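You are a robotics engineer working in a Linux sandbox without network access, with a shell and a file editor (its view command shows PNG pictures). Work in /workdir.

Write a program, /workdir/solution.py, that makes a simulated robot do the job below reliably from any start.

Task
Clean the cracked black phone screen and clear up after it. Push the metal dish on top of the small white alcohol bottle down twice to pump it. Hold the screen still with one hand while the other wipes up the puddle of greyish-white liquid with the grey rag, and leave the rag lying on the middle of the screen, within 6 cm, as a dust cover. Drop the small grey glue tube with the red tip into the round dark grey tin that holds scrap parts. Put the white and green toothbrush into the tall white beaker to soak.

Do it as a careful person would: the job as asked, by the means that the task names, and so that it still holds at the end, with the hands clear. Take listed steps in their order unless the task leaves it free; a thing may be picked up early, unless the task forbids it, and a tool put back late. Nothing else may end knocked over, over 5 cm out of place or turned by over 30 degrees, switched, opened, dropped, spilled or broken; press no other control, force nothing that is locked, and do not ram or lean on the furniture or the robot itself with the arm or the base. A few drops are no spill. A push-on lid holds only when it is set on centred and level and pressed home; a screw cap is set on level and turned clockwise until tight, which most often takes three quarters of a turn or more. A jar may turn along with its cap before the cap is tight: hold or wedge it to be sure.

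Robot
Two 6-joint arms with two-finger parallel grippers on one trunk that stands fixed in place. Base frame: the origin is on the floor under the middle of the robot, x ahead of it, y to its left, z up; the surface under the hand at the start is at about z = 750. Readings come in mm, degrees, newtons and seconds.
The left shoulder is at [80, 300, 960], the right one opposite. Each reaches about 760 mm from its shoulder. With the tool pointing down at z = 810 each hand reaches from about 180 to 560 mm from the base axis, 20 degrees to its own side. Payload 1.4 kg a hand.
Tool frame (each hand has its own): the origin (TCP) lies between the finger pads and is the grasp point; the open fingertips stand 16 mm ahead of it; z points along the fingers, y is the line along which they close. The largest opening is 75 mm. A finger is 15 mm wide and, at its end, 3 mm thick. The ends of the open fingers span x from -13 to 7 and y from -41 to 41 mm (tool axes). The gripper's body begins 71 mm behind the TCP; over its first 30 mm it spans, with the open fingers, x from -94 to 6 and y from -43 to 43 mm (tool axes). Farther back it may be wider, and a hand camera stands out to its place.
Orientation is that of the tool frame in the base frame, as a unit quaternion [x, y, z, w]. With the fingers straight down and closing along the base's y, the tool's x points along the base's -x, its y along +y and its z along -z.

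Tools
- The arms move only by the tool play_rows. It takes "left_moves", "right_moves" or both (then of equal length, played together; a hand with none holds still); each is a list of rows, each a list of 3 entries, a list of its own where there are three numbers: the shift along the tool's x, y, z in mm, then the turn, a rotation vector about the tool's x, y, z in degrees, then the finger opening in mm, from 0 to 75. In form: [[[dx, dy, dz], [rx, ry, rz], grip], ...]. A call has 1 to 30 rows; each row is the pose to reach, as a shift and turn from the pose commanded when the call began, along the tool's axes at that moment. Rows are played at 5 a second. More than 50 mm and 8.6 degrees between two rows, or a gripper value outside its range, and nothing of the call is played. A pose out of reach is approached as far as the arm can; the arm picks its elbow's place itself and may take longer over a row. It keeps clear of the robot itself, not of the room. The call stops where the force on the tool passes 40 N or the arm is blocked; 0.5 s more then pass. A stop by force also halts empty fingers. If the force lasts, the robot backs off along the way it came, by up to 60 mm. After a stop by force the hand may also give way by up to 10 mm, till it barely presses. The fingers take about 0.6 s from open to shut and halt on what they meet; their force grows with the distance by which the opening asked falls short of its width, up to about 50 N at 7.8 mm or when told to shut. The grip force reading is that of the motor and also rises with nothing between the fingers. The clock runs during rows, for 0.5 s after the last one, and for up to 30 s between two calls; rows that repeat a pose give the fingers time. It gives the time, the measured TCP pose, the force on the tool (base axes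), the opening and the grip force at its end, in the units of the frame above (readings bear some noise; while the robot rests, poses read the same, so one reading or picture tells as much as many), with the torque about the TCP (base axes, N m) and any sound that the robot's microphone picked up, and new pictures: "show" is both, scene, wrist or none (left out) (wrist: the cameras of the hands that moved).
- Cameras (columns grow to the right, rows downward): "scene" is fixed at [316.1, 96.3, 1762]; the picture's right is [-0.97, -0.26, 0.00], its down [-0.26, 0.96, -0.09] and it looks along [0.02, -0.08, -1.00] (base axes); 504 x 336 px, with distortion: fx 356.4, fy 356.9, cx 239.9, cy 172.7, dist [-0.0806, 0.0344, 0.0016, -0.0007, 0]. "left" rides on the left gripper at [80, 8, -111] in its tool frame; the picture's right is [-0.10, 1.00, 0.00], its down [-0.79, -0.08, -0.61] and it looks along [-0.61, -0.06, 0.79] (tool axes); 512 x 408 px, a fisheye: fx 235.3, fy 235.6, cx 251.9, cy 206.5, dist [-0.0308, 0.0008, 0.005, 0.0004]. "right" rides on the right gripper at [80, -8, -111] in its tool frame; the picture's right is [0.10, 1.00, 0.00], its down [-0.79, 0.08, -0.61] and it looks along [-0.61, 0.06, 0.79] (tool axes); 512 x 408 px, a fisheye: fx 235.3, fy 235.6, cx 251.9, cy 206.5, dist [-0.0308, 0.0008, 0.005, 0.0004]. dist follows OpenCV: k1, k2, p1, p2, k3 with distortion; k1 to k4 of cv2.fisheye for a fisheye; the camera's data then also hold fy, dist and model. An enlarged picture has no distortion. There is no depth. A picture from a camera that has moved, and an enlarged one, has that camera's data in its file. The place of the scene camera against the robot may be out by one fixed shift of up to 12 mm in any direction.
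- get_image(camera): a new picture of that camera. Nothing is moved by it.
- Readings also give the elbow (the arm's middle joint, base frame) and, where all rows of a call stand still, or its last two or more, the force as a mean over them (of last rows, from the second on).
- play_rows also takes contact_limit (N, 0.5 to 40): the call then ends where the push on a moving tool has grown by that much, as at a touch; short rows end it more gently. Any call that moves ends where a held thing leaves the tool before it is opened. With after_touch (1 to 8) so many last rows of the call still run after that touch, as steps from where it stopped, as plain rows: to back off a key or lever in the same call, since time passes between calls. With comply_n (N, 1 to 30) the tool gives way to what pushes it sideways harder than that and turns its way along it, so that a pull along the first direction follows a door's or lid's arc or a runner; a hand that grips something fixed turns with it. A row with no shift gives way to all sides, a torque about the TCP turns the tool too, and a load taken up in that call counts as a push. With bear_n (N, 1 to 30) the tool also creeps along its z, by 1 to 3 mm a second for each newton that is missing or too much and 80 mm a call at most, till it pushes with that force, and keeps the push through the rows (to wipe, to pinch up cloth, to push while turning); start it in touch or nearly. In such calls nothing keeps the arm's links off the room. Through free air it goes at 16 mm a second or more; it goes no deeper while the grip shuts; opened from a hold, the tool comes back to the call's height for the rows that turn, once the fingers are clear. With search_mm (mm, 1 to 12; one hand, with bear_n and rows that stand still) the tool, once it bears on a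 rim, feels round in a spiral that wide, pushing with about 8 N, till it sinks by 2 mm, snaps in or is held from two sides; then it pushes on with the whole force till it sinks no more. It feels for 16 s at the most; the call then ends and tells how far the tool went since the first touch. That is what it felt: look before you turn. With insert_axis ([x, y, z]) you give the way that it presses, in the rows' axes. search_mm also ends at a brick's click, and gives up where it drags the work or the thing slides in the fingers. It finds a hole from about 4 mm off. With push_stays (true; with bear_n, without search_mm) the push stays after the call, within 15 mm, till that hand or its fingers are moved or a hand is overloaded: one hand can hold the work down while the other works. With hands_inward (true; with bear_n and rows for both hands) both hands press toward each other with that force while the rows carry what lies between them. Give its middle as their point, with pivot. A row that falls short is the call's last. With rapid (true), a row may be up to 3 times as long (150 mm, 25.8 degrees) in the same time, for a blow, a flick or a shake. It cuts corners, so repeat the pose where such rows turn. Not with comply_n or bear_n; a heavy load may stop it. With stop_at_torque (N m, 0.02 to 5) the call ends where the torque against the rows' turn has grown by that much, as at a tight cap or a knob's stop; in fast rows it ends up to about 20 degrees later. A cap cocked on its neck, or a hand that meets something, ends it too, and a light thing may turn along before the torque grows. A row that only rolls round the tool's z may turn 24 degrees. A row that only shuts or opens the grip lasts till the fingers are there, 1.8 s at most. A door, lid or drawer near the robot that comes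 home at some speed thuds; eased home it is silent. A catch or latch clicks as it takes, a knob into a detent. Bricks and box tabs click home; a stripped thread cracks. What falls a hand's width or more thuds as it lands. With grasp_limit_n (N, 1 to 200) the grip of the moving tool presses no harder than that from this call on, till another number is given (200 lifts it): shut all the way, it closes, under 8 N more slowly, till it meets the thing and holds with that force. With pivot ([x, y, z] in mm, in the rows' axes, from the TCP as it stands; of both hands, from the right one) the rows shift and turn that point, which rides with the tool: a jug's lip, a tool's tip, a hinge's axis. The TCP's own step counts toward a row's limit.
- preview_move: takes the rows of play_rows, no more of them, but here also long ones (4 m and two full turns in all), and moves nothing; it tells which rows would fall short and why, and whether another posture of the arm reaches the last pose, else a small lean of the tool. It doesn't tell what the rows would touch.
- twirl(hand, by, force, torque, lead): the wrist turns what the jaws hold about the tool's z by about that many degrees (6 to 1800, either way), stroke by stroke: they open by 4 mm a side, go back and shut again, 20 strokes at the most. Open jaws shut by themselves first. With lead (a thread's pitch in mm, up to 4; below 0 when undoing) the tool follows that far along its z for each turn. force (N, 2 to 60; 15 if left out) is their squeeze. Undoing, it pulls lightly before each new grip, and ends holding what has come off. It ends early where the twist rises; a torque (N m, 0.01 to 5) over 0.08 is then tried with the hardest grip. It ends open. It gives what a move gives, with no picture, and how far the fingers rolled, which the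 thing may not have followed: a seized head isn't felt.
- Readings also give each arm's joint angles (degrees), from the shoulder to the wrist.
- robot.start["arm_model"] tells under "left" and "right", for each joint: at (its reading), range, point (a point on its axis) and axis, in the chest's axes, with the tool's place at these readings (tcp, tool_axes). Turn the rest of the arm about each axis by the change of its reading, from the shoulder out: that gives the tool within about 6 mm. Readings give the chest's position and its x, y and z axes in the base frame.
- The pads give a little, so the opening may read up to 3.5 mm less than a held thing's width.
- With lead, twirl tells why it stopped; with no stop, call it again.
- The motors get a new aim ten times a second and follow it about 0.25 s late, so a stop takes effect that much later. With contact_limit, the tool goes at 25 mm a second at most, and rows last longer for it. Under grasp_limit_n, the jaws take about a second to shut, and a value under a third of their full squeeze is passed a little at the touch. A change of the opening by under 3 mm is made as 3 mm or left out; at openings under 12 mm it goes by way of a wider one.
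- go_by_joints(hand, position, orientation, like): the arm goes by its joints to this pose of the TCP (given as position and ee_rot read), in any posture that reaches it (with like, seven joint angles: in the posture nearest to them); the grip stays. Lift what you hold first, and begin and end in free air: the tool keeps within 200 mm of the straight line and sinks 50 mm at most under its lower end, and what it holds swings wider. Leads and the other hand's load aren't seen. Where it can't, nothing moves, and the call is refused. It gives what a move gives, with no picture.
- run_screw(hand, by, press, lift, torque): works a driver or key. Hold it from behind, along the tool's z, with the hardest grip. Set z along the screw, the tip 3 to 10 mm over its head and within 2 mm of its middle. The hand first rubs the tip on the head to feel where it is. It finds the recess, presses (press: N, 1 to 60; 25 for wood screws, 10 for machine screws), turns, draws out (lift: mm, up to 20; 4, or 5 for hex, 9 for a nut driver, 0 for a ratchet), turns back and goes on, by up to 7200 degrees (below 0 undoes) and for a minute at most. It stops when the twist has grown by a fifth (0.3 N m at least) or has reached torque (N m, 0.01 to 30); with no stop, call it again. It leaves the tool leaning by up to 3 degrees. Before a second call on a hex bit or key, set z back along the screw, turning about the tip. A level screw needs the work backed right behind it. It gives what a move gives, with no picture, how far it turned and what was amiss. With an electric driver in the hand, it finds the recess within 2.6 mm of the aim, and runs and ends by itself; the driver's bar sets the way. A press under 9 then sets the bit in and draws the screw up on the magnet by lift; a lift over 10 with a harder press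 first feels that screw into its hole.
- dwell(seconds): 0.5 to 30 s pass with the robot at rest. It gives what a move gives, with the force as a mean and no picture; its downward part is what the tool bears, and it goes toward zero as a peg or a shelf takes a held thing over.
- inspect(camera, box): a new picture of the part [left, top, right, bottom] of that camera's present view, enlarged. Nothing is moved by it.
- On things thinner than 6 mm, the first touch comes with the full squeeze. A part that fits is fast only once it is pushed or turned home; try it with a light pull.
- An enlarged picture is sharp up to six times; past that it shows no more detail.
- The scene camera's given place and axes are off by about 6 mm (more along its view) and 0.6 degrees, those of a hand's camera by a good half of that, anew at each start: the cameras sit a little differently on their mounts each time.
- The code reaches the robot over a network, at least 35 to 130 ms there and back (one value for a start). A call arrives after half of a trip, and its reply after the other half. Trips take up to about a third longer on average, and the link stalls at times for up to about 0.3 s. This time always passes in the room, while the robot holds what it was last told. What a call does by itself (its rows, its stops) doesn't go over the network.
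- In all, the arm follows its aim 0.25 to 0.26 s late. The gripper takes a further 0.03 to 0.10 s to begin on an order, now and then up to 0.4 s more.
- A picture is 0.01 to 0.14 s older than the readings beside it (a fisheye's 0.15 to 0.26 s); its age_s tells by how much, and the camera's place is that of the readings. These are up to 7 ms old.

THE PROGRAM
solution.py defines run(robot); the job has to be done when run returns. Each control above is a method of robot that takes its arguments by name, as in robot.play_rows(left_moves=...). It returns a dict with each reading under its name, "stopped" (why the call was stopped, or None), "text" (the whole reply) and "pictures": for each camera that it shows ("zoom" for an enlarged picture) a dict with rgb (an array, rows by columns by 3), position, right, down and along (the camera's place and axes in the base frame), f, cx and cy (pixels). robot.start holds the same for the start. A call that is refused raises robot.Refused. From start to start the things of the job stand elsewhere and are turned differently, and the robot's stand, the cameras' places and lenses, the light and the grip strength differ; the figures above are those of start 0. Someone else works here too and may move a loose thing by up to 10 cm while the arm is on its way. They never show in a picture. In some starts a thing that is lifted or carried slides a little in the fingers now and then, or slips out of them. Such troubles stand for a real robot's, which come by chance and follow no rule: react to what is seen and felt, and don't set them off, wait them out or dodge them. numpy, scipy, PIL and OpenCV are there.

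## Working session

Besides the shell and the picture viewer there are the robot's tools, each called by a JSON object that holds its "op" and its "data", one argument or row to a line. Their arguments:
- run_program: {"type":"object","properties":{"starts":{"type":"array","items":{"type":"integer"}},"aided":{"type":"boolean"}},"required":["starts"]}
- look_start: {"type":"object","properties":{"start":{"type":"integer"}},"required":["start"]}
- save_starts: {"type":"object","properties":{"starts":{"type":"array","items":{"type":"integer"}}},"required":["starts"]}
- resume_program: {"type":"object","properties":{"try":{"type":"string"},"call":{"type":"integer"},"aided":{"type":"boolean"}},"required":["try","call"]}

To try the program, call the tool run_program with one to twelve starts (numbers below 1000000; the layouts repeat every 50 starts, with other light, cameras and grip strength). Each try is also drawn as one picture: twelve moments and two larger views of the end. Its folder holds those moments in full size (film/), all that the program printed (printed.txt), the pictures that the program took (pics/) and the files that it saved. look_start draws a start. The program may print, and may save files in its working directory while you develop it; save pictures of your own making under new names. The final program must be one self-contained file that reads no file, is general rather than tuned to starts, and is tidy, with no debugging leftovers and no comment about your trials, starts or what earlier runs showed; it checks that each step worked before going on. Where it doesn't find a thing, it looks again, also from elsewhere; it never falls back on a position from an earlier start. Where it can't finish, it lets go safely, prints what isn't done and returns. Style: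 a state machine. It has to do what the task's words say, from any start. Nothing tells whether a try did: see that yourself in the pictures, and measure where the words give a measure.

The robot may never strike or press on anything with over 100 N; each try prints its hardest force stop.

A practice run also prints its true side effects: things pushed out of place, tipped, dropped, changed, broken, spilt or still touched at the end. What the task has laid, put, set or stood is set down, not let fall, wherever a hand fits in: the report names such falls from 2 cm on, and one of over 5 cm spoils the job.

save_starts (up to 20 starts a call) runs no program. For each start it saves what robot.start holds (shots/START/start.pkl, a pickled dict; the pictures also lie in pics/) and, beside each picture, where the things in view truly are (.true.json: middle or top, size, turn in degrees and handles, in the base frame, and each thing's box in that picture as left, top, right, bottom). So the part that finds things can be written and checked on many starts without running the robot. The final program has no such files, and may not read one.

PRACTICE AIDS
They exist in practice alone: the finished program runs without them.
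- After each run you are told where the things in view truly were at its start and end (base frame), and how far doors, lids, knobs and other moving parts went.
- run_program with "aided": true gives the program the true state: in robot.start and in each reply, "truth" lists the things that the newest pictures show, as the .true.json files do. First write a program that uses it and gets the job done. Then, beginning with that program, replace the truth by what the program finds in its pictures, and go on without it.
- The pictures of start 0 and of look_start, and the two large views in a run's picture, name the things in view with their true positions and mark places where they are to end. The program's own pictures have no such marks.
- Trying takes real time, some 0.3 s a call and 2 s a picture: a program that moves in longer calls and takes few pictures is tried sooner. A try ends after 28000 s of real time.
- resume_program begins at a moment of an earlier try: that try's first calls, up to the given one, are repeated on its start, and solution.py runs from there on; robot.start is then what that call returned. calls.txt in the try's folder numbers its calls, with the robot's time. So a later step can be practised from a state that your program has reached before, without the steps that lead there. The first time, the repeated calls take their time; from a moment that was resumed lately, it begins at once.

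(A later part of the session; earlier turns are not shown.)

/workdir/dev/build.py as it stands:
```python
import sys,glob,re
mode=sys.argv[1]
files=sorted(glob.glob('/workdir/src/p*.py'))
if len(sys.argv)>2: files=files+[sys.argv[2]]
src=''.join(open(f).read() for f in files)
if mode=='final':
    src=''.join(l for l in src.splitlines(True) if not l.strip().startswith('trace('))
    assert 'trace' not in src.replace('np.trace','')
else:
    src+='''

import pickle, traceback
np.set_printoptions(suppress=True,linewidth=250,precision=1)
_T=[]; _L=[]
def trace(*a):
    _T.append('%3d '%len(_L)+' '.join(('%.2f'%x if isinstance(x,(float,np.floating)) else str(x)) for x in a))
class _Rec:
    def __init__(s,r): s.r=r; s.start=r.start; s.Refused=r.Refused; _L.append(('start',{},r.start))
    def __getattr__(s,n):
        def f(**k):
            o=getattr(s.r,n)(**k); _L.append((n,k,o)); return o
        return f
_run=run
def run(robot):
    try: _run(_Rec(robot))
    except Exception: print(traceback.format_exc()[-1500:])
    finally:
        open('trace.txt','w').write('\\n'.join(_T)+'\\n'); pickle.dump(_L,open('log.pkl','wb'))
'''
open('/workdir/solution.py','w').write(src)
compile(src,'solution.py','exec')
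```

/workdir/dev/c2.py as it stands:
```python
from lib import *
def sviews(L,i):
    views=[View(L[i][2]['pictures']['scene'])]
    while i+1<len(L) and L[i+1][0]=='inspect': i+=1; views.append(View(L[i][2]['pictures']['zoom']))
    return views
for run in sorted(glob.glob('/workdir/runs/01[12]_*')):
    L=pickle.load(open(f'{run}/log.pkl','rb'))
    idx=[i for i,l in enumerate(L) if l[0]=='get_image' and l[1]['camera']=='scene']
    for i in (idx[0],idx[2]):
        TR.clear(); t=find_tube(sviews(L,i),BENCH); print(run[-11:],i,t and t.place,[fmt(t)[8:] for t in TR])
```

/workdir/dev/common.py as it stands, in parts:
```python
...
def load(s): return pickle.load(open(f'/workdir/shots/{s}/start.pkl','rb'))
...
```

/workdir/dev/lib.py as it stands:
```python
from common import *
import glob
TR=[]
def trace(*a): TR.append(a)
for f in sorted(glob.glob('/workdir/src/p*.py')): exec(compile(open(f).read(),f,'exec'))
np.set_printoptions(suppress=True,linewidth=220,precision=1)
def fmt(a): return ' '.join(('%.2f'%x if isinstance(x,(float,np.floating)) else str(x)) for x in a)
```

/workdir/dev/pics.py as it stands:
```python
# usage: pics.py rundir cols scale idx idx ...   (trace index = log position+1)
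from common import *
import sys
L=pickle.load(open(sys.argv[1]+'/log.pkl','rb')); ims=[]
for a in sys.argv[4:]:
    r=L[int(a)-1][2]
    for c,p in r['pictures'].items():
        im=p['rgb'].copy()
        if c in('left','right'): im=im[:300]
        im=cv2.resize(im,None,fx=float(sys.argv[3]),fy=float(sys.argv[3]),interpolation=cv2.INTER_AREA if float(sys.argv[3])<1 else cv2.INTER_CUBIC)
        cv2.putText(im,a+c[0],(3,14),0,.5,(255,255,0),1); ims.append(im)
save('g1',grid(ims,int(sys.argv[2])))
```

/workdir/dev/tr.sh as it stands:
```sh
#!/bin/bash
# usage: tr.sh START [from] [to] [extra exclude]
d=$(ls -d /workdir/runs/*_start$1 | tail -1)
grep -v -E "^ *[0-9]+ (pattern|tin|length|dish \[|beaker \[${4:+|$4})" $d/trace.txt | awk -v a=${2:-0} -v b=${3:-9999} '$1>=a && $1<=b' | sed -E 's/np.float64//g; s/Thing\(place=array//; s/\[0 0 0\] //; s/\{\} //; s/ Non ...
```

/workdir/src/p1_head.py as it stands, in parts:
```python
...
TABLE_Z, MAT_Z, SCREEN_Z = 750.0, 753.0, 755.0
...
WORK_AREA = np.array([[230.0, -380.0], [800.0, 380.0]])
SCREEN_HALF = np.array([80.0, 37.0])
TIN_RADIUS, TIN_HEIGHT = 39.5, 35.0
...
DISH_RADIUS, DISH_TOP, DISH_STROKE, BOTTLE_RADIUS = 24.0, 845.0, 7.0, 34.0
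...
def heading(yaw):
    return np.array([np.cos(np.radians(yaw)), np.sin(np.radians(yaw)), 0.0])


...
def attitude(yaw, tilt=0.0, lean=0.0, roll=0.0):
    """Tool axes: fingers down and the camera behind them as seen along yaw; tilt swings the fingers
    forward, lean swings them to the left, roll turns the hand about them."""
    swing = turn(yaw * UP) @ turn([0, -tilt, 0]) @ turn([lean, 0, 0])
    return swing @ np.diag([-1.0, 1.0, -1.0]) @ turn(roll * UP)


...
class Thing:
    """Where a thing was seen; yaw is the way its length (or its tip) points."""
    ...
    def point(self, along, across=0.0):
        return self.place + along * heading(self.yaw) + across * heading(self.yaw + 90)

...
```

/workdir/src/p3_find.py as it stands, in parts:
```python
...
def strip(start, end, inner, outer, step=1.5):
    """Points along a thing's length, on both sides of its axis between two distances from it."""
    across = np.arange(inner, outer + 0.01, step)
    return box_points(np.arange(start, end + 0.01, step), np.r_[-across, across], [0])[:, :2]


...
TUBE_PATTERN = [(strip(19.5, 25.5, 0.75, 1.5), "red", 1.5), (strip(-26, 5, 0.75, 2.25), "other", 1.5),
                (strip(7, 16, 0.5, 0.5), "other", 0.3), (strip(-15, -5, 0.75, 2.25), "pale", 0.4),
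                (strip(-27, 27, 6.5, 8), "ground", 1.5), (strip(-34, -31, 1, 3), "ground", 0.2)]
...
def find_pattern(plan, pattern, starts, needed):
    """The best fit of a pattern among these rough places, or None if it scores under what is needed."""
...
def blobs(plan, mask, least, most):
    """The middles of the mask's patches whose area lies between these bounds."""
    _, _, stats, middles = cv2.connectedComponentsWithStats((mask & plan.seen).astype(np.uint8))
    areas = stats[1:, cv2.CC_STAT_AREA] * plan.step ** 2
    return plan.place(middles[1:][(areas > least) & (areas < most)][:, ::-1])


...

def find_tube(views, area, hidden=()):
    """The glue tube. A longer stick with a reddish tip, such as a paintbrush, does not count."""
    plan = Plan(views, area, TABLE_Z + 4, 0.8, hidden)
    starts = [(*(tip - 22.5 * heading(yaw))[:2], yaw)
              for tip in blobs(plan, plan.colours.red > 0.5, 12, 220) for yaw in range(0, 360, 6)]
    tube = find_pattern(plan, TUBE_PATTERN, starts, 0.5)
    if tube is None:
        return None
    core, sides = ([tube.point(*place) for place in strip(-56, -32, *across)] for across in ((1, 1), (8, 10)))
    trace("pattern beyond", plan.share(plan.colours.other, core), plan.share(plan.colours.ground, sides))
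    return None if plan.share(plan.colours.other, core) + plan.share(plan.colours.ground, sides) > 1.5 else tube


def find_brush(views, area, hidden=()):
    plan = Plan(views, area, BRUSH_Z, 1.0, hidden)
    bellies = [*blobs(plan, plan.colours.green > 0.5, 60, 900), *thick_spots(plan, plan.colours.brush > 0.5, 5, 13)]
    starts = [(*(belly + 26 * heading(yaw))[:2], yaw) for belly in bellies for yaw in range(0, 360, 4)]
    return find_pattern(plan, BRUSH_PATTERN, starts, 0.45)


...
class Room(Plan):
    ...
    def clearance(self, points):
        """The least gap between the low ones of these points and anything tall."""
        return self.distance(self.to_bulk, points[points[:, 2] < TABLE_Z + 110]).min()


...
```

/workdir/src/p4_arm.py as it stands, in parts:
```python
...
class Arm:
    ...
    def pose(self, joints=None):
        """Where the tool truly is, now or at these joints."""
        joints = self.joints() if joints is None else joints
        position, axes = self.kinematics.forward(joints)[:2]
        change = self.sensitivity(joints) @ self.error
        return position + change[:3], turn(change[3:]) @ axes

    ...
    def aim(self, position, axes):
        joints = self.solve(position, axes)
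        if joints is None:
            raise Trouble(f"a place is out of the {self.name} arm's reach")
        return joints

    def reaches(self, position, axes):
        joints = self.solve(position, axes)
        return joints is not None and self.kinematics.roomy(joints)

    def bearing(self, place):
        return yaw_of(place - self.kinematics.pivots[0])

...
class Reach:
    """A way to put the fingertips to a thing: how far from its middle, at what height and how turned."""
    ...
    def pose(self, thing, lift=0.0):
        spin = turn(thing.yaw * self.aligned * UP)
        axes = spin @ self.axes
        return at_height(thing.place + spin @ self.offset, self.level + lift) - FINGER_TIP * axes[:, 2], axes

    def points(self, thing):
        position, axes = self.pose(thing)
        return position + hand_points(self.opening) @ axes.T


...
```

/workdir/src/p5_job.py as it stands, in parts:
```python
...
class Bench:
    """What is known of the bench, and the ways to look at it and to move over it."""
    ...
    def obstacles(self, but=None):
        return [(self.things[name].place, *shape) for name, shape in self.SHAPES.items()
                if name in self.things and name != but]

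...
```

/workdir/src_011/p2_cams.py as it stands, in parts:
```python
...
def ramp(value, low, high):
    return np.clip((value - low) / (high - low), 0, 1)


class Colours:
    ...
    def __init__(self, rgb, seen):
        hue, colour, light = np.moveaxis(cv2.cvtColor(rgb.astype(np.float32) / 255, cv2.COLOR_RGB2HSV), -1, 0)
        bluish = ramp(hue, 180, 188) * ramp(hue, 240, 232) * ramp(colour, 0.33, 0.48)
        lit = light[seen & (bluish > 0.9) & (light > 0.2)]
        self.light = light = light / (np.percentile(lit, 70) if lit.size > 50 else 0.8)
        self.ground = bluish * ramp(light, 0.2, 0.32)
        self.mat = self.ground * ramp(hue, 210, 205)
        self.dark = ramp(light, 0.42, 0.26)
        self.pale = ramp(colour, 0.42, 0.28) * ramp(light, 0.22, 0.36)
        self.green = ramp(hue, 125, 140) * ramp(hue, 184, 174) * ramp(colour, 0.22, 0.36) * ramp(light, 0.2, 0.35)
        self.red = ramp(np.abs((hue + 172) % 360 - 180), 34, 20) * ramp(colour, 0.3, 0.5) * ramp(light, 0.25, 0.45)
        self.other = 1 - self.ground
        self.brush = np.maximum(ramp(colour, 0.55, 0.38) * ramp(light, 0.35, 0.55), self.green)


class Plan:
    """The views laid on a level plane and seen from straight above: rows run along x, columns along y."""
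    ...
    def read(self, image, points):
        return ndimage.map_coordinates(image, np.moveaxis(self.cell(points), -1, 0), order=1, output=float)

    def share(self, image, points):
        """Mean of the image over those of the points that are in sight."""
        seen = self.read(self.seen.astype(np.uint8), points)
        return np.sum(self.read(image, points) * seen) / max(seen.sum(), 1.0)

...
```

View /workdir/view/g1.png

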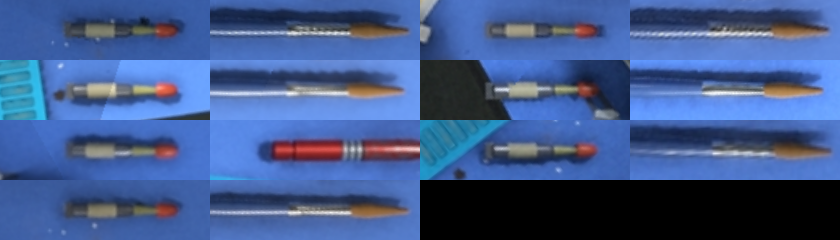

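```bash
cd /workdir; python3 - <<'E'
def sub(f,a,b):
    s=open(f).read(); assert s.count(a)==1,(f,a[:50],s.count(a)); open(f,'w').write(s.replace(a,b))
f='src/p3_find.py'
s=open(f).read(); a=s.index('def find_tube'); b=s.index('def find_brush')
open(f,'w').write(s[:a]+'''def find_tube(views, area, hidden=()):
    """A red tip on a slim grey body."""
    plan = Plan(views, area, TABLE_Z + 4, 0.8, hidden)
    starts = [(*(tip - 22.5 * heading(yaw))[:2], yaw)
              for tip in blobs(plan, plan.colours.red > 0.5, 12, 220) for yaw in range(0, 360, 6)]
    tube = find_pattern(plan, TUBE_PATTERN, starts, 0.55)
    if tube is None:
        return None
    tip, label = ([tube.point(*place) for place in strip(*span, 1, 1)] for span in ((19.5, 25.5), (-15, -5)))
    return tube if min(plan.share(plan.colours.red, tip), plan.share(plan.colours.pale, label)) > 0.5 else None


'''+s[b:])
sub('src/p2_cams.py',"ramp(np.abs((hue + 172) % 360 - 180), 34, 20)","ramp(np.abs((hue + 178) % 360 - 180), 25, 16)")
E
cd dev; python3 c2.py; python3 build.py dev
```

```text
/011_start0 3 [363.  106.1 754. ] ['0.91 1.00']
/011_start0 91 None ['0.45 1.00']
/012_start1 3 [411.6 219.8 754. ] ['0.92 1.00']
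/012_start1 88 [ 404.5 -232.9  754. ] ['0.56 1.00']
012_start10 3 [317.7 124.2 754. ] ['0.93 1.00']
012_start10 97 None ['0.66 1.00']
012_start12 3 [362.1 262.2 754. ] ['0.72 1.00']
012_start12 94 None ['0.47 1.00']
/012_start2 3 [329.4 265.6 754. ] ['0.90 1.00']
/012_start2 91 None ['0.73 1.00']
/012_start3 3 [361.2 193.6 754. ] ['0.90 1.00']
/012_start3 87 None ['0.46 1.00']
/012_start9 3 [394.2 105.9 754. ] ['0.93 1.00']
/012_start9 92 None ['0.66 1.00']
```

```bash
cd /workdir; python3 - <<'E'
def sub(f,a,b):
    s=open(f).read(); assert s.count(a)==1,(f,a[:50],s.count(a)); open(f,'w').write(s.replace(a,b))
sub('src/p3_find.py','''    """A red tip on a slim grey body."""
    plan = Plan(views, area, TABLE_Z + 4, 0.8, hidden)
    starts = [(*(tip - 22.5 * heading(yaw))[:2], yaw)
              for tip in blobs(plan, plan.colours.red > 0.5, 12, 220) for yaw in range(0, 360, 6)]
    tube = find_pattern(plan, TUBE_PATTERN, starts, 0.55)
''','''    """A red tip on a slim grey body, on the side of the bench that the left hand serves."""
    plan = Plan(views, area, TABLE_Z + 4, 0.8, hidden)
    tips = blobs(plan, (plan.colours.red > 0.5) & (plan.points[..., 1] > LEFT_HAND_LIMIT), 12, 220)
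    starts = [(*(tip - 22.5 * heading(yaw))[:2], yaw) for tip in tips for yaw in range(0, 360, 6)]
    tube = find_pattern(plan, TUBE_PATTERN, starts, 0.5)
''')
sub('src/p1_head.py','SCREEN_HALF =','LEFT_HAND_LIMIT = -130.0  # the least y at which the left hand can pick things up\nSCREEN_HALF =')
E
cd dev; python3 c2.py | grep -c None; python3 build.py dev; cat > sm.sh <<'E'
#!/bin/bash
# short summary of the runs with this number
for d in /workdir/runs/$1_*; do echo "== $(basename $d): $(grep -c STATE $d/trace.txt) states; $(grep -E 'depth|wet left|within|lay at' $d/trace.txt | sed -E 's/^ *[0-9]+ //; s/Thing\(place=array//; s/, size.*//; s/within //; s/np.float64//' | tr '\n' ';' | sed -E 's/  +/ /g; s/\.[0-9][0-9]//g')"; grep -A12 TROUBLE $d/trace.txt | grep -E "TROUBLE|Error|line" | cut -c1-190; done
E
chmod +x sm.sh
```

```text
7
```

{"op": "run_program", "data": {
  "starts": [1,4,5,13]
}}

```text
start 1: the program ran to its end; ended at 271 s after 143 calls; force stops 0; side effects: none; picture: runs/013_start1/film.png
truly, at the start (base frame, mm): alcohol dish middle [675.0, 125.0, 843.0], slid to -0.0 (shut 0.0, open 7.0); grey cleaning rag middle [333.0, -99.0, 767.0], its own corners [[302.0, -85.0, 762.0], [317.0, -73.0, 756.0], [308.0, -84.0, 756.0], [310.0, -99.0, 755.0]], 30% lying open; cracked phone screen middle [347.0, 13.0, 754.0], turned -93.0 degrees; small glue tube middle [413.0, 218.0, 754.0], turned -18.0 degrees; scrap tin middle [400.0, 285.0, 768.0], turned -90.0 degrees; cleaning brush middle [458.0, -124.0, 761.0], turned 45.0 degrees; waste water beaker middle [565.0, 120.0, 811.0], turned -90.0 degrees; heat switch middle [350.0, -375.0, 811.0], turned to -9.0 degrees (shut -9.0, open 9.0); dead camera module middle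 [400.0, 302.0, 757.0], turned -90.0 degrees; dead camera module middle [408.0, 285.0, 757.0], turned -70.0 degrees; dead camera module middle [400.0, 268.0, 757.0], turned -50.0 degrees; vacuum switch middle [350.0, -405.0, 811.0], turned to -9.0 degrees (shut -9.0, open 9.0); flux syringe middle [430.0, -217.0, 759.0], turned 26.0 degrees; cross precision screwdriver middle [437.0, -190.0, 759.0], turned 26.0 degrees; flux brush middle [452.0, -194.0, 756.0], turned 26.0 degrees; double wipe sachet middle [488.0, 231.0, 751.0], turned -74.0 degrees
truly, at the end (base frame, mm): alcohol dish middle [675.0, 125.0, 843.0], slid to -0.0 (shut 0.0, open 7.0); grey cleaning rag middle [349.0, -14.0, 763.0], its own corners [[320.0, -55.0, 759.0], [322.0, -45.0, 762.0], [328.0, 26.0, 770.0], [329.0, 20.0, 761.0]], 52% lying open; cracked phone screen middle [349.0, 13.0, 754.0], turned -93.0 degrees; small glue tube middle [397.0, 279.0, 761.0], turned -2.0 degrees; scrap tin middle [401.0, 284.0, 768.0], turned -91.0 degrees; cleaning brush middle [568.0, 124.0, 819.0], turned -138.0 degrees; waste water beaker middle [565.0, 120.0, 811.0], turned -90.0 degrees; heat switch middle [350.0, -375.0, 811.0], turned to -9.0 degrees (shut -9.0, open 9.0); vacuum switch middle [350.0, -405.0, 811.0], turned to -9.0 degrees (shut -9.0, open 9.0); microscope head middle [467.0, 570.0, 961.0], slid to 30.0 (shut 0.0, open 30.0); focus knob middle [522.0, 538.0, 962.0], turned to 269.8 degrees (shut 0.0, open 270.0); temperature dial middle [349.0, -525.0, 818.0], turned to -0.0 degrees (shut 0.0, open 270.0); dead camera module middle [402.0, 300.0, 757.0], turned -93.0 degrees; heated screen separator middle [412.0, -455.0, 790.0], turned -90.0 degrees; dead camera module middle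 [401.0, 267.0, 757.0], turned -51.0 degrees; dead camera module middle [410.0, 285.0, 757.0], turned -72.0 degrees
truly, parts that move: alcohol dish slides from 0 (shut) to 7 (open) mm: -0 at the start, -0 to 7 on the way, -0 at the end; heat switch turns from -9 (shut) to 9 (open) degrees: -9 at the start, -9 to -9 on the way, -9 at the end; vacuum switch turns from -9 (shut) to 9 (open) degrees: -9 at the start, -9 to -9 on the way, -9 at the end; tweezer leaf turns from 0 (shut) to 3 (open) degrees: -0 at the start, -0 to -0 on the way, -0 at the end; microscope head slides from 0 (shut) to 30 (open) mm: 30 at the start, 30 to 30 on the way, 30 at the end; temperature dial turns from 0 (shut) to 270 (open) degrees: -0 at the start, -0 to -0 on the way, -0 at the end; focus knob turns from 0 (shut) to 270 (open) degrees: 269.8 at the start, 269.8 to 269.8 on the way, 269.8 at the end; flip phone lid turns from 0 (shut) to 160 (open) degrees: -0 at the start, -0 to -0 on the way, -0 at the end
The job is done.

start 4: the program ran to its end; ended at 275 s after 147 calls; force stops 0; side effects: none; picture: runs/013_start4/film.png
truly, at the start (base frame, mm): alcohol dish middle [675.0, 75.0, 843.0], slid to -0.0 (shut 0.0, open 7.0); grey cleaning rag middle [333.0, -149.0, 767.0], its own corners [[302.0, -135.0, 762.0], [317.0, -123.0, 756.0], [308.0, -134.0, 756.0], [310.0, -149.0, 755.0]], 30% lying open; cracked phone screen middle [347.0, -37.0, 754.0], turned -93.0 degrees; small glue tube middle [339.0, 144.0, 754.0], turned 158.0 degrees; scrap tin middle [400.0, 235.0, 768.0], turned -90.0 degrees; cleaning brush middle [458.0, -174.0, 761.0], turned 45.0 degrees; waste water beaker middle [565.0, 70.0, 811.0], turned -90.0 degrees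; flux syringe middle [430.0, -267.0, 759.0], turned 26.0 degrees; dead camera module middle [400.0, 252.0, 757.0], turned -90.0 degrees; cross precision screwdriver middle [437.0, -240.0, 759.0], turned 26.0 degrees; dead camera module middle [408.0, 235.0, 757.0], turned -70.0 degrees; tweezer leaf middle [389.0, -229.0, 757.0], turned to -0.0 degrees (shut 0.0, open 3.0); flux brush middle [452.0, -244.0, 756.0], turned 26.0 degrees; dead camera module middle [400.0, 218.0, 757.0], turned -50.0 degrees; black tweezers middle [387.0, -232.0, 754.0], turned -132.0 degrees; heat switch middle [350.0, -425.0, 811.0], turned to -9.0 degrees (shut -9.0, open 9.0)
truly, at the end (base frame, mm): alcohol dish middle [675.0, 75.0, 843.0], slid to -0.0 (shut 0.0, open 7.0); grey cleaning rag middle [346.0, -65.0, 763.0], its own corners [[314.0, -103.0, 759.0], [320.0, -97.0, 764.0], [324.0, -31.0, 777.0], [328.0, -27.0, 757.0]], 50% lying open; cracked phone screen middle [347.0, -37.0, 754.0], turned -93.0 degrees; small glue tube middle [399.0, 235.0, 762.0], turned 175.0 degrees; scrap tin middle [400.0, 235.0, 768.0], turned -90.0 degrees; cleaning brush middle [569.0, 74.0, 819.0], turned -142.0 degrees; waste water beaker middle [565.0, 70.0, 811.0], turned -90.0 degrees; microscope head middle [467.0, 520.0, 961.0], slid to 30.0 (shut 0.0, open 30.0); heat switch middle [350.0, -425.0, 811.0], turned to -9.0 degrees (shut -9.0, open 9.0); vacuum switch middle [350.0, -455.0, 811.0], turned to -9.0 degrees (shut -9.0, open 9.0); focus knob middle [522.0, 488.0, 962.0], turned to 269.8 degrees (shut 0.0, open 270.0); tweezer leaf middle [389.0, -229.0, 757.0], turned to -0.0 degrees (shut 0.0, open 3.0); dead camera module middle [400.0, 252.0, 757.0], turned -90.0 degrees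; cross precision screwdriver middle [437.0, -240.0, 759.0], turned 26.0 degrees; flux syringe middle [430.0, -267.0, 759.0], turned 26.0 degrees; black tweezers middle [387.0, -232.0, 754.0], turned -132.0 degrees
truly, parts that move: alcohol dish slides from 0 (shut) to 7 (open) mm: -0 at the start, -0 to 7 on the way, -0 at the end; tweezer leaf turns from 0 (shut) to 3 (open) degrees: -0 at the start, -0 to -0 on the way, -0 at the end; heat switch turns from -9 (shut) to 9 (open) degrees: -9 at the start, -9 to -9 on the way, -9 at the end; vacuum switch turns from -9 (shut) to 9 (open) degrees: -9 at the start, -9 to -9 on the way, -9 at the end; microscope head slides from 0 (shut) to 30 (open) mm: 30 at the start, 30 to 30 on the way, 30 at the end; focus knob turns from 0 (shut) to 270 (open) degrees: 269.8 at the start, 269.8 to 269.8 on the way, 269.8 at the end; flip phone lid turns from 0 (shut) to 160 (open) degrees: -0 at the start, -0 to -0 on the way, -0 at the end
The job is done.

start 5: the program ran to its end; ended at 284 s after 156 calls; force stops 0; side effects: none; picture: runs/013_start5/film.png
truly, at the start (base frame, mm): alcohol dish middle [625.0, 125.0, 843.0], slid to -0.0 (shut 0.0, open 7.0); grey cleaning rag middle [283.0, -99.0, 767.0], its own corners [[252.0, -85.0, 762.0], [267.0, -73.0, 756.0], [258.0, -84.0, 756.0], [260.0, -99.0, 755.0]], 30% lying open; cracked phone screen middle [297.0, 13.0, 754.0], turned -93.0 degrees; small glue tube middle [275.0, 238.0, 754.0], turned -64.0 degrees; scrap tin middle [350.0, 285.0, 768.0], turned -90.0 degrees; cleaning brush middle [408.0, -124.0, 761.0], turned 45.0 degrees; waste water beaker middle [515.0, 120.0, 811.0], turned -90.0 degrees; dead camera module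 middle [358.0, 285.0, 757.0], turned -70.0 degrees; dead camera module middle [350.0, 302.0, 757.0], turned -90.0 degrees; dead camera module middle [350.0, 268.0, 757.0], turned -50.0 degrees; heat switch middle [300.0, -375.0, 811.0], turned to -9.0 degrees (shut -9.0, open 9.0); flux syringe middle [380.0, -217.0, 759.0], turned 26.0 degrees; double wipe sachet middle [438.0, 231.0, 751.0], turned -74.0 degrees; star precision screwdriver middle [500.0, -295.0, 755.0], turned -6.0 degrees; flip phone lid middle [496.0, 282.0, 764.0], turned to -0.0 degrees (shut 0.0, open 160.0); flat precision screwdriver middle [505.0, -322.0, 755.0], turned 3.0 degrees
truly, at the end (base frame, mm): alcohol dish middle [628.0, 123.0, 843.0], slid to -0.0 (shut 0.0, open 7.0); grey cleaning rag middle [290.0, 13.0, 772.0], its own corners [[264.0, 31.0, 770.0], [286.0, 37.0, 758.0], [271.0, 34.0, 758.0], [268.0, 20.0, 760.0]], 27% lying open; cracked phone screen middle [297.0, 11.0, 754.0], turned -93.0 degrees; small glue tube middle [347.0, 280.0, 761.0], turned -8.0 degrees; scrap tin middle [350.0, 285.0, 768.0], turned -90.0 degrees; cleaning brush middle [519.0, 123.0, 819.0], turned -142.0 degrees; waste water beaker middle [515.0, 120.0, 811.0], turned -90.0 degrees; heat switch middle [300.0, -375.0, 811.0], turned to -9.0 degrees (shut -9.0, open 9.0); vacuum switch middle [300.0, -405.0, 811.0], turned to -9.0 degrees (shut -9.0, open 9.0); microscope head middle [417.0, 570.0, 961.0], slid to 30.0 (shut 0.0, open 30.0); focus knob middle [472.0, 538.0, 962.0], turned to 269.8 degrees (shut 0.0, open 270.0); heated screen separator middle [362.0, -455.0, 790.0], turned -90.0 degrees; temperature dial middle [299.0, -525.0, 818.0], turned to -0.0 degrees (shut 0.0,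 open 270.0); dead camera module middle [350.0, 302.0, 757.0], turned -90.0 degrees; dead camera module middle [358.0, 285.0, 757.0], turned -70.0 degrees; dead camera module middle [350.0, 268.0, 757.0], turned -50.0 degrees
truly, parts that move: alcohol dish slides from 0 (shut) to 7 (open) mm: -0 at the start, -0 to 7 on the way, -0 at the end; heat switch turns from -9 (shut) to 9 (open) degrees: -9 at the start, -9 to -9 on the way, -9 at the end; flip phone lid turns from 0 (shut) to 160 (open) degrees: -0 at the start, -0 to -0 on the way, -0 at the end; vacuum switch turns from -9 (shut) to 9 (open) degrees: -9 at the start, -9 to -9 on the way, -9 at the end; tweezer leaf turns from 0 (shut) to 3 (open) degrees: -0 at the start, -0 to -0 on the way, -0 at the end; microscope head slides from 0 (shut) to 30 (open) mm: 30 at the start, 30 to 30 on the way, 30 at the end; focus knob turns from 0 (shut) to 270 (open) degrees: 269.8 at the start, 269.8 to 269.8 on the way, 269.8 at the end; temperature dial turns from 0 (shut) to 270 (open) degrees: -0 at the start, -0 to -0 on the way, -0 at the end
The job is done.

start 13: the program ran to its end; ended at 336 s after 190 calls; force stops 0; side effects: none; picture: runs/013_start13/film.png
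truly, at the start (base frame, mm): alcohol dish middle [725.0, 75.0, 843.0], slid to -0.0 (shut 0.0, open 7.0); grey cleaning rag middle [383.0, -149.0, 767.0], its own corners [[352.0, -135.0, 762.0], [367.0, -123.0, 756.0], [358.0, -134.0, 756.0], [360.0, -149.0, 755.0]], 30% lying open; cracked phone screen middle [397.0, -37.0, 754.0], turned -93.0 degrees; small glue tube middle [381.0, 225.0, 754.0], turned -114.0 degrees; scrap tin middle [450.0, 235.0, 768.0], turned -90.0 degrees; cleaning brush middle [508.0, -174.0, 761.0], turned 45.0 degrees; waste water beaker middle [615.0, 70.0, 811.0], turned -90.0 degrees; heat switch middle [400.0, -425.0, 811.0], turned to -9.0 degrees (shut -9.0, open 9.0); dead camera module middle [450.0, 252.0, 757.0], turned -90.0 degrees; tweezer leaf middle [439.0, -229.0, 757.0], turned to -0.0 degrees (shut 0.0, open 3.0); flux syringe middle [480.0, -267.0, 759.0], turned 26.0 degrees; cross precision screwdriver middle [487.0, -240.0, 759.0], turned 26.0 degrees; dead camera module middle [458.0, 235.0, 757.0], turned -70.0 degrees; black tweezers middle [437.0, -232.0, 754.0], turned -132.0 degrees; dead camera module middle [450.0, 218.0, 757.0], turned -50.0 degrees; flux brush middle [502.0, -244.0, 756.0], turned 26.0 degrees
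truly, at the end (base frame, mm): alcohol dish middle [727.0, 74.0, 843.0], slid to -0.0 (shut 0.0, open 7.0); grey cleaning rag middle [399.0, -36.0, 772.0], its own corners [[370.0, -19.0, 770.0], [389.0, -11.0, 758.0], [378.0, -16.0, 758.0], [377.0, -35.0, 757.0]], 28% lying open; cracked phone screen middle [398.0, -40.0, 754.0], turned -93.0 degrees; small glue tube middle [443.0, 230.0, 758.0], turned -45.0 degrees; scrap tin middle [449.0, 232.0, 768.0], turned -92.0 degrees; cleaning brush middle [618.0, 76.0, 819.0], turned -147.0 degrees; waste water beaker middle [615.0, 70.0, 811.0], turned -90.0 degrees; heat switch middle [400.0, -425.0, 811.0], turned to -9.0 degrees (shut -9.0, open 9.0); microscope head middle [517.0, 520.0, 961.0], slid to 30.0 (shut 0.0, open 30.0); vacuum switch middle [400.0, -455.0, 811.0], turned to -9.0 degrees (shut -9.0, open 9.0); focus knob middle [572.0, 488.0, 962.0], turned to 269.8 degrees (shut 0.0, open 270.0); dead camera module middle [450.0, 249.0, 757.0], turned -93.0 degrees; tweezer leaf middle [439.0, -229.0, 757.0], turned to -0.0 degrees (shut 0.0, open 3.0); dead camera module middle [458.0, 232.0, 757.0], turned -73.0 degrees; cross precision screwdriver middle [487.0, -240.0, 759.0], turned 26.0 degrees; flux syringe middle [480.0, -267.0, 759.0], turned 26.0 degrees
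truly, parts that move: alcohol dish slides from 0 (shut) to 7 (open) mm: -0 at the start, -0 to 7 on the way, -0 at the end; heat switch turns from -9 (shut) to 9 (open) degrees: -9 at the start, -9 to -9 on the way, -9 at the end; tweezer leaf turns from 0 (shut) to 3 (open) degrees: -0 at the start, -0 to -0 on the way, -0 at the end; vacuum switch turns from -9 (shut) to 9 (open) degrees: -9 at the start, -9 to -9 on the way, -9 at the end; microscope head slides from 0 (shut) to 30 (open) mm: 30 at the start, 30 to 30 on the way, 30 at the end; focus knob turns from 0 (shut) to 270 (open) degrees: 269.8 at the start, 269.8 to 269.8 on the way, 269.8 at the end; flip phone lid turns from 0 (shut) to 160 (open) degrees: -0 at the start, -0 to -0 on the way, -0 at the end; temperature dial turns from 0 (shut) to 270 (open) degrees: -0 at the start, -0 to -0 on the way, -0 at the end
Not done: pump the alcohol bottle twice (the left hand has no room at the dish).
```

```bash
cd /workdir/dev; ./sm.sh 013; ./tr.sh 13 0 62 | cut -c1-170 | grep -v "spot [rtbs][aiucr]"
```

```text
== 013_start1: 27 states; depth 10 2;depth 10 1;wet left 0;red 12;green 0;lay at ([ 330.3, -181.1, 762. ]), yaw=270;green 350;red 42;green 350;
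== 013_start13: 36 states; wet left 0;red 1;red 35;green 0;lay at ([ 368.5, -208.7, 762. ]), yaw=270;green 373;red 34;green 373;
 19 TROUBLE the left arm stopped in row 4 (left hand): the arm was blocked; the commanded pose is now the measured one
 38 TROUBLE the left arm stopped in row 6 (left hand): the arm was blocked (hand on something outside); the commanded pose is now the measured one
 49 TROUBLE the left hand has no room at the dish
 56 TROUBLE the left hand has no room at the dish
== 013_start4: 27 states; depth 9 3;depth 9 3;wet left 0;red 52;green 0;lay at ([ 342.2, -238.8, 762. ]), yaw=264;green 400;red 68;green 398;
== 013_start5: 27 states; depth 8 6;depth 8 3;wet left 0;red 8;green 0;lay at ([377.1, 50.9, 762. ]), yaw=108;green 392;green 396;red 42;
 1 STATE choose
 1 STATE survey
 1 travel left [300. 325. 1080.] levels 1 gap 107.66
 2 play left 13 tips [308.1 325.1 1068.9] miss [-1.2 0.1 1.9] F [1. -1.8 -1.3] w 74.90 t3.30
 2 travel right [300. -325. 1080.] levels 1 gap 105.24
 3 play right 13 tips [308.3 -325.8 1067.3] miss [-0.9 -0.7 0.4] F [0. 2. -2.8] w 74.90 t6.60
 10 spot beaker ([606., 70., 866.]), yaw=0.0
 10 spot dish ([714.8, 74. , 845.]), yaw=0.0
 10 learn left [396.7 300.5 887.] sd [14.4 12.7 9.8 2.5 3.1 3.6] -> [-8.9 1.5 2.4 1.8 -2.1 1.5] [1.3 1.3 2.2 0.3 0.4 0.2]
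 10 learn right [397.4 -299.9 884.4] sd [14.5 12.7 9.8 2.5 3.1 3.6] -> [-9.9 0.8 2.1 -0.9 1.4 -0.3] [0.8 0.8 1.2 0.2 0.3 0.1]
 10 STATE tick_off
 10 STATE choose
 10 STATE pump
 10 best -11.19 (array([0., 0., 0.]), 0.0, array([8.4, 73.1, 55.5, -9.9, 60. , 90.1]))
 10 travel left [703.5 83.1 919.8] levels 2 gap 38.04
 11 play left 30 tips [699.1 81.2 941.] miss [-1.7 -1.3 -1.3] F [-14.8 1. 0.4] w 0.00 t25.40
 12 play left 4 tips [714.7 72.5 939.7] miss [-0.1 -1.5 1.7] F [-8.6 0.7 0.] w 0.00 t26.90
 13 play left 4 tips [714.4 74. 913.7] miss [-0.3 0. 0.8] F [0.4 -0.2 1.7] w 0.00 t28.40
 14 learn left [703.2 83.2 920.5] sd [5.6 6.3 10.1 1. 1.8 1.7] -> [-5.3 -1.7 0. -0.6 0.4 -1.3] [2.2 2.3 3.3 0.4 0.8 0.6]
 14 spot dish ([718.8, 79.6, 845.]), yaw=0.0
 14 spot beaker ([609., 79., 866.]), yaw=0.0
 15 play left 6 tips [718.4 77. 876.4] miss [-0.3 -2.5 0.4] F [-8.1 0.9 2.] w 0.00 t31.00
 16 learn left [707.2 86.2 883.1] sd [2.6 2.5 3.7 0.5 0.9 0.6] -> None None
 16 spot dish ([721.2, 81.2, 845.]), yaw=0.0
 16 spot beaker ([612., 79., 866.]), yaw=0.0
 17 play left 6 tips [722.8 80.9 854.2] miss [1.5 -0.3 1.] F [1.1 -1.4 0.8] w 0.00 t33.40
 18 play left 8 [-0. -0. -6.] tips [723.5 82.2 840.1] miss [2.3 1. 1.9] F [-2.2 -1.4 7.6] w 0.00 t35.70
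 19 play left 4 [-0. -0. -9.] tips [724.8 78.5 848.6] miss [3.7 -2.4 9.7] F [5.3 -1.2 0.] w 0.00 stopped in row 4 (left hand): the arm was blocked; the commanded pose is 
 19 TROUBLE the left arm stopped in row 4 (left hand): the arm was blocked; the commanded pose is now the measured one
 19 STATE recover
 20 play left 6 tips [722.1 79.2 877.9] miss [-2.8 0.6 -14.9] F [0. -0.3 -2.9] w 0.00 t39.50
 20 travel left [300. 325. 1080.] levels 2 gap 30.19
 21 play left 4 tips [724.1 79.4 905.5] miss [2.1 0.1 2.6] F [0.6 -0.2 -1.9] w 0.00 t41.00
 22 play left 30 tips [321.7 312.9 1067.3] miss [-2. -3.9 5.6] F [1.2 -0.1 -2.2] w 0.00 t47.80
 23 play left 4 tips [304.4 328.3 1073.1] miss [-5. 3. 5.9] F [0. 0.2 1.5] w 0.00 t49.20
 23 STATE choose
 23 STATE pump
 30 spot dish ([715.6, 74. , 845.]), yaw=0.0
 30 best -22.39 (array([0., 0., 0.]), 0.0, array([6.3, 83.8, 37.5, -5.1, 49.2, 87.]))
 30 travel left [705.7 85.3 918.5] levels 1 gap 37.37
 31 play left 30 tips [702.7 87.1 927.7] miss [0.7 4.4 9.3] F [1.1 1.2 1.] w 0.00 t59.40
 32 play left 4 tips [715.4 73.9 910.7] miss [-0.2 -0.1 -2.2] F [-15.2 2.2 1.7] w 0.00 t60.90
 33 learn left [705.6 85.2 916.3] sd [2.7 2.9 4.3 0.5 0.9 0.7] -> None None
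 33 spot dish ([720.4, 78.8, 845.]), yaw=0.0
 33 spot beaker ([610., 76., 866.]), yaw=0.0
 34 play left 5 tips [718. 77.4 874.9] miss [-2.4 -1.4 -1.] F [0.9 -0.3 0.2] w 0.00 t63.20
 35 learn left [708.2 88.7 880.5] sd [3.1 3.1 4.6 0.5 0.9 0.7] -> None None
 35 spot dish ([725.2, 81.2, 845.]), yaw=0.0
 35 spot beaker ([617., 77., 866.]), yaw=0.0
 36 play left 6 tips [727. 81.6 850.7] miss [1.8 0.4 -2.2] F [4.9 -1.6 -0.3] w 0.00 t65.80
 37 play left 7 [-0. -0. -6.] tips [730.3 81.2 848.3] miss [5. -0. 9.4] F [-8.4 0.1 10.5] w 0.00 t67.80
 38 play left 6 [-0. -0. -9.] tips [727.8 78.1 841.3] miss [2.6 -2.9 2.4] F [6.8 -2. -1.6] w 0.00 stopped in row 6 (left hand): the arm was blocked (hand on something out
 38 TROUBLE the left arm stopped in row 6 (left hand): the arm was blocked (hand on something outside); the commanded pose is now the measured one
 38 STATE recover
 39 play left 6 tips [726.1 79.1 870.2] miss [-1.9 0.9 -15.3] F [5.6 -0.7 -2.8] w 0.00 t72.00
 39 travel left [300. 325. 1080.] levels 3 gap 28.25
 40 play left 6 tips [724.3 80.6 914.2] miss [-2.6 1.7 -8.2] F [3.3 -0.4 -4.] w 0.00 t74.00
 41 play left 30 tips [334.5 307.1 1058.5] miss [-3.7 -1.6 1.5] F [2.5 0.9 0.] w 0.00 t80.70
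 42 play left 6 tips [305.8 324.4 1075.8] miss [-3.7 -0.6 8.6] F [0.1 -0.9 -1.8] w 0.00 t82.60
 42 STATE choose
 42 STATE pump
 49 spot dish ([717.2, 73.2, 845.]), yaw=0.0
 49 best -inf None
 49 TROUBLE the left hand has no room at the dish
 49 STATE recover
 49 STATE choose
 49 STATE pump
 56 spot dish ([717.2, 73.2, 845.]), yaw=0.0
 56 best -inf None
 56 TROUBLE the left hand has no room at the dish
 56 STATE recover
 56 STATE choose
 56 STATE take_rag
 56 best 15.00 (array([0., 0., 0.]), 62, array([22.9, 38.9, 101. , 38.5, 89.2, 20.]))
 56 travel right [371. -147.7 852.] levels 1 gap 50.99
 57 play right 20 tips [368.6 -148.9 830.1] miss [-2.1 -1.1 -6.] F [-3.6 -2.3 -0.4] w 62.00 t94.30
 58 learn right [368.9 -148.8 846.1] sd [3. 2.4 1.8 0.5 0.6 0.2] -> [-0.3 -1.9 -0.7 -0.3 -0.2 -0.2] [0.6 0.9 0.7 0.1 0.3 0.1]
 59 play right 5 tips [372.4 -148.9 792.5] miss [-2.1 -1.5 -6.7] F [0.1 0.4 2.5] w 62.00 t96.80
 60 learn right [372.7 -148.8 808.4] sd [1.3 1.3 1.1 0.2 0.4 0.2] -> [-0.6 -0.6 0. -0. 0.1 -0.1] [0.4 0.8 0.5 0.1 0.2 0.1]
 61 play right 8 tips [371.5 -148.7 756.1] miss [-3.8 -1.2 -5.1] F [-2.9 -1. 2.7] w 62.00 t99.70
 62 play right 4 tips [371.8 -148.6 756.8] miss [-3.5 -1.1 -4.4] F [0.3 -0.8 0.6] w 62.00 t101.20
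```

```bash
cd /workdir/runs; for d in 011* 012* 013*; do echo "$d $(grep -m1 ' best' $d/trace.txt | sed -E 's/.*array\(\[([^]]*)\].*/\1/; s/ +/ /g')"; grep -B1 -E "play left [0-9]+ \[-0. -0. -[69]" $d/trace.txt | grep play | sed -E 's/ *[0-9]+ play left [0-9]+ //; s/\[0 0 0\]/0/; s/\[-0. -0. -([0-9]).\]/\1/; s/\{\} tips \[ *[0-9.]+ +[-0-9.]+ +([0-9.]+) *\]/z\1/; s/miss \[ *([-0-9.]+) +([-0-9.]+) +([-0-9.]+) *\]/dx\1/; s/F \[ *([-0-9.]+) +([-0-9.]+) +([-0-9.]+) *\].*/F\3/' | tr '\n' '|'; echo; done; cat ../dev/x4.py | head -50
```

```text
011_start0 15.6, 65.9, 51.3, 14.8, 70.4, 69.4
0 z852.6 dx-0.5 F2.5|6 z834. dx-2.3 F7.7|0 z849.8 dx-1. F1.9|6 z834. dx-3.3 F7.5|
012_start1  4.4, 61.7, 59.4, 15.1, 60.6, 63.6
0 z850.5 dx-0.9 F2.4|6 z835. dx-1.4 F6.9|0 z860.5 dx2.2 F1.1|6 z834.9 dx0.2 F8.|
012_start10 15. , 66.6, 51.5, 14.7, 67.4, 69.9
0 z851. dx0.1 F0.4|6 z831.5 dx1.2 F7.2|0 z858.3 dx-0.9 F2.4|6 z831.9 dx-1.9 F7.6|
012_start12  9. , 71. , 51.1, 0.4, 63.6, 76.3
0 z848.5 dx-2.4 F3.|6 z833.6 dx-3.3 F8.5|0 z859.9 dx1.2 F0.3|6 z833.9 dx-2.4 F9.3|
012_start2  4.9, 64.9, 53.7, 20.2, 60.9, 63.9
0 z846.8 dx-1.6 F1.6|6 z834.8 dx-0.6 F8.6|0 z859.5 dx1.7 F1.2|6 z835.4 dx2. F6.8|
012_start3  4. , 66.3, 51.4, 21.5, 59. , 61.6
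0 z847. dx-3.5 F0.6|6 z835. dx0.6 F6.8|0 z863.9 dx2.5 F0.3|6 z834.9 dx-1.2 F7.7|
012_start9 13.4, 75.6, 48.1, -7.5, 63.4, 89.5
0 z846.7 dx-2.6 F2.7|6 z834.5 dx-0.7 F8.7|0 z854.2 dx0.8 F2.8|6 z835.2 dx1.9 F7.5|
013_start1  4.4, 61.8, 59.2, 15.2, 60.5, 63.6
0 z849.6 dx-1.7 F2.3|6 z834.7 dx-1.8 F7.3|0 z855.8 dx-1.4 F1.6|6 z834.4 dx-1.4 F8.5|
013_start13  8.4, 73.1, 55.5, -9.9, 60. , 90.1
0 z854.2 dx1.5 F0.8|6 z840.1 dx2.3 F7.6|9 z848.6 dx3.7 F0.|0 z850.7 dx1.8 F-0.3|6 z848.3 dx5. F10.5|9 z841.3 dx2.6 F-1.6|
013_start4  8.8, 64.5, 60.4, 5.7, 58.9, 77. 
0 z852.9 dx-0.2 F1.6|6 z835.4 dx-2.7 F8.7|0 z859.3 dx0.9 F2.5|6 z835.3 dx-2.3 F7.8|
013_start5 12.9, 54.8, 58.4, 41.1, 90.6, 84.8
0 z851.8 dx-1.8 F0.3|6 z836.4 dx-6.4 F8.5|0 z854.9 dx-0.9 F1.3|6 z836.5 dx-3.4 F7.9|

def tr(name,key=None):
    return [t.get(key) if key else t for t in _L[-1][2]['truth'] if name in t['name']]
def run(robot):
    job=Bench(robot); job.survey(); L,R=job.left,job.right
    reach=job.close_in(L,'dish',job.plan_pump,75,38); dish=job.things['dish']
    for i in range(2):
        L.move(*reach.pose(dish,13),stride=12)
        L.play(L.path(*reach.pose(dish),5),push=-6*UP)
        job.link.call('get_image',camera='left'); trace('  dish',tr('dish','now'),L.tips()-dish.place)
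        L.ease(); L.move(*reach.pose(dish,38),stride=12)
        job.link.call('get_image',camera='left'); trace('  dish',tr('dish','now'),L.tips()-dish.place)
    hold=Reach(62,SCREEN_Z,attitude(-90,0,-28),0,True)
    job.close_in(L,'screen',lambda:hold,70,22); s=job.things['screen']
    L.move(*hold.pose(s,6),stride=10,within=3)
    L.bear(2,[L.joints()]*5); L.play([L.joints()]*5,push=-8*UP); L.look(job.charts); trace('  screen',tr('screen','centre'),tr('screen','yaw'))
    rag=job.things['rag']; g=Reach(0,MAT_Z+8,attitude((rag.yaw+90)%180-90),62)
    job.close_in(R,'rag',lambda:g,75,35); rag=job.things['rag']
    R.move(*g.pose(rag),stride=10); R.set_grip(0); R.shift(50*UP); R.load=box_points([-30,30],[-22,22],[0,25]); del job.things['rag']
    R.look(job.charts)
    axes=attitude(s.yaw-90,0,12)
    def at(u,v,z): return at_height(s.point(u,v),z)-16*axes[:,2],axes
    R.move(*at(-60,0,SCREEN_Z+35),within=3); R.look(job.charts); L.look(job.charts)
    # pass 1: position control, tips 5 mm above the glass
    R.move(*at(-60,0,SCREEN_Z+5),stride=10,within=2); L.look(job.charts)
    R.move(*at(5,0,SCREEN_Z+5),stride=10); R.move(*at(-60,0,SCREEN_Z+40)); L.look(job.charts); trace('  screen',tr('screen','centre'),tr('screen','yaw'))
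    # pass 2: bear
    R.move(*at(-60,-18,SCREEN_Z+8),stride=10); R.bear(1.5,[R.joints()]*4); L.look(job.charts)
    for u,v in ((8,-18),(8,0),(-60,0),(-60,18),(8,18)):
        R.bear(1.5,R.path(*at(u,v,R.tips()[2]),10)); trace('   at',s.local(R.tips()),(u,v))
    R.shift(40*UP); R.move(*at(-110,0,SCREEN_Z+70)); L.look(job.charts); trace('  screen',tr('screen','centre'),tr('screen','yaw'),L.tips(),L.read('wrist_force')); R.look(job.charts)
    R.move(*at(-60,-18,SCREEN_Z+30));R.move(*at(-60,-18,SCREEN_Z+8),stride=10); R.bear(3,[R.joints()]*4)
    for u,v in ((8,-18),(8,0),(-60,0),(-60,18),(8,18),(8,8),(-60,8),(-60,-8),(8,-8)):
        R.bear(3,R.path(*at(u,v,R.tips()[2]),10)); trace('   at',s.local(R.tips()),(u,v))
    R.shift(40*UP); R.move(*at(-110,0,SCREEN_Z+70)); L.look(job.charts); trace('  screen',tr('screen','centre'),tr('screen','yaw'),L.tips(),L.read('wrist_force')); R.look(job.charts)
    job.link.call('inspect',camera='left',box=[130,40,380,240])
    R.move(*at(-5,0,SCREEN_Z+35)); R.move(*at(-5,0,SCREEN_Z+8),stride=10); R.set_grip(45); R.load=R.load[:0]; R.shift(60*UP); L.look(job.charts); R.look(job.charts)
    job.park(R); L.ease(); L.shift(50*UP); job.park(L); job.scene_views(around(s.place,110))
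```

```bash
cd /workdir/dev; python3 pics.py ../runs/013_start13 3 0.8 14 16 35; cat > c4.py <<'E'
from lib import *
L=pickle.load(open('/workdir/runs/013_start13/log.pkl','rb'))
class Rb:
    start=L[0][2]
b=Bench(Rb()); arm=b.left
def study(dish,beaker,swings,tilts,rolls,offs=(0,)):
    b.things={'dish':Thing(np.array([*dish,845.])),'beaker':Thing(np.array([*beaker,866.]))}
    d=b.things['dish']; out=[]
    for swing,tilt,roll,off in itertools.product(swings,tilts,rolls,offs):
        yaw=arm.bearing(d.place)+swing
        r=Reach(off*heading(yaw),DISH_TOP-DISH_STROKE,attitude(yaw,tilt,0,roll))
        gap=clearance(r.points(d),b.obstacles('dish'))
        if gap>0 and arm.reaches(*r.pose(d)):
            j=arm.aim(*r.pose(d)); out.append((min(gap,25)-.25*tilt-.6*max(56-j[2],0),gap,swing,tilt,roll,off,j,arm.reaches(*r.pose(d,75))))
    out.sort(key=lambda o:-o[0]); print(dish,beaker,len(out))
    for o in out[:4]: print('  ',fmt(o))
for dy in (25,75,125):
    study((725,dy),(615,dy-5),range(-30,31,10),range(20,76,5),(-105,-90,-75,75,90,105))
    study((725,dy),(615,dy-5),range(-70,31,10),range(20,86,5),range(-180,180,15))
E
time python3 c4.py
```

```text
(725, 25) (615, 20) 8
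   -7.86 15.35 -20 65 -105 0 [12.8 77.4 44.4 -3.5 63.3 91.4] True
   -11.26 8.29 -10 60 -90 0 [15.4 72.2 48.4  0.5 75.3 81.3] True
   -11.59 9.98 -20 70 -105 0 [ 12.5  77.5  49.2 -14.   62.   93.8] True
   -14.27 2.41 -10 65 -90 0 [ 15.2  71.2  55.3 -10.5  74.4  82.5] True
(725, 25) (615, 20) 55
   -7.86 15.35 -20 65 -105 0 [12.8 77.4 44.4 -3.5 63.3 91.4] True
   -11.26 8.29 -10 60 -90 0 [15.4 72.2 48.4  0.5 75.3 81.3] True
   -11.41 16.02 -40 80 15 0 [ 12.5  78.7  43.6 -17.   41.1 -26.7] True
   -11.59 9.98 -20 70 -105 0 [ 12.5  77.5  49.2 -14.   62.   93.8] True
(725, 75) (615, 70) 21
   -7.34 8.91 -20 65 -105 0 [ 8.7 71.5 56.6 -9.8 63.1 91.3] True
   -8.28 12.31 -20 60 -90 0 [ 9.2 72.8 46.7  4.1 64.7 74.2] True
   -8.70 8.80 -20 70 -105 0 [  8.4  72.4  60.2 -19.7  61.7  93.7] True
   -9.18 8.85 -20 60 -105 0 [ 9.  71.8 50.9  0.8 64.6 89.1] True
(725, 75) (615, 70) 95
   -7.34 8.91 -20 65 -105 0 [ 8.7 71.5 56.6 -9.8 63.1 91.3] True
   -7.68 15.44 -30 70 -120 0 [  6.5  79.5  46.6  -9.9  50.9 102.8] True
   -8.07 15.16 -30 75 -120 0 [  6.3  81.3  48.5 -19.9  49.4 106.7] True
   -8.28 12.31 -20 60 -90 0 [ 9.2 72.8 46.7  4.1 64.7 74.2] True
(725, 125) (615, 120) 38
   -1.37 19.21 -30 65 -105 0 [ 2.5 74.7 48.8 -1.3 52.5 84. ] True
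   -3.22 11.78 -20 60 -90 0 [ 5.  68.  56.4 -0.7 64.5 74. ] True
   -4.48 19.13 -30 60 -105 0 [ 2.9 75.8 41.7 10.3 54.7 80.9] False
   -6.61 11.80 -20 55 -90 0 [ 5.4 69.8 48.2 10.7 66.3 72.1] True
(725, 125) (615, 120) 137
   -1.37 19.21 -30 65 -105 0 [ 2.5 74.7 48.8 -1.3 52.5 84. ] True
   -3.22 11.78 -20 60 -90 0 [ 5.  68.  56.4 -0.7 64.5 74. ] True
   -4.48 19.13 -30 60 -105 0 [ 2.9 75.8 41.7 10.3 54.7 80.9] False
   -5.98 22.84 -50 85 0 0 [  1.4  81.1  43.4 -23.4  27.1  -9.9] True
real	0m44.808s
user	0m44.820s
sys	0m0.064s
```

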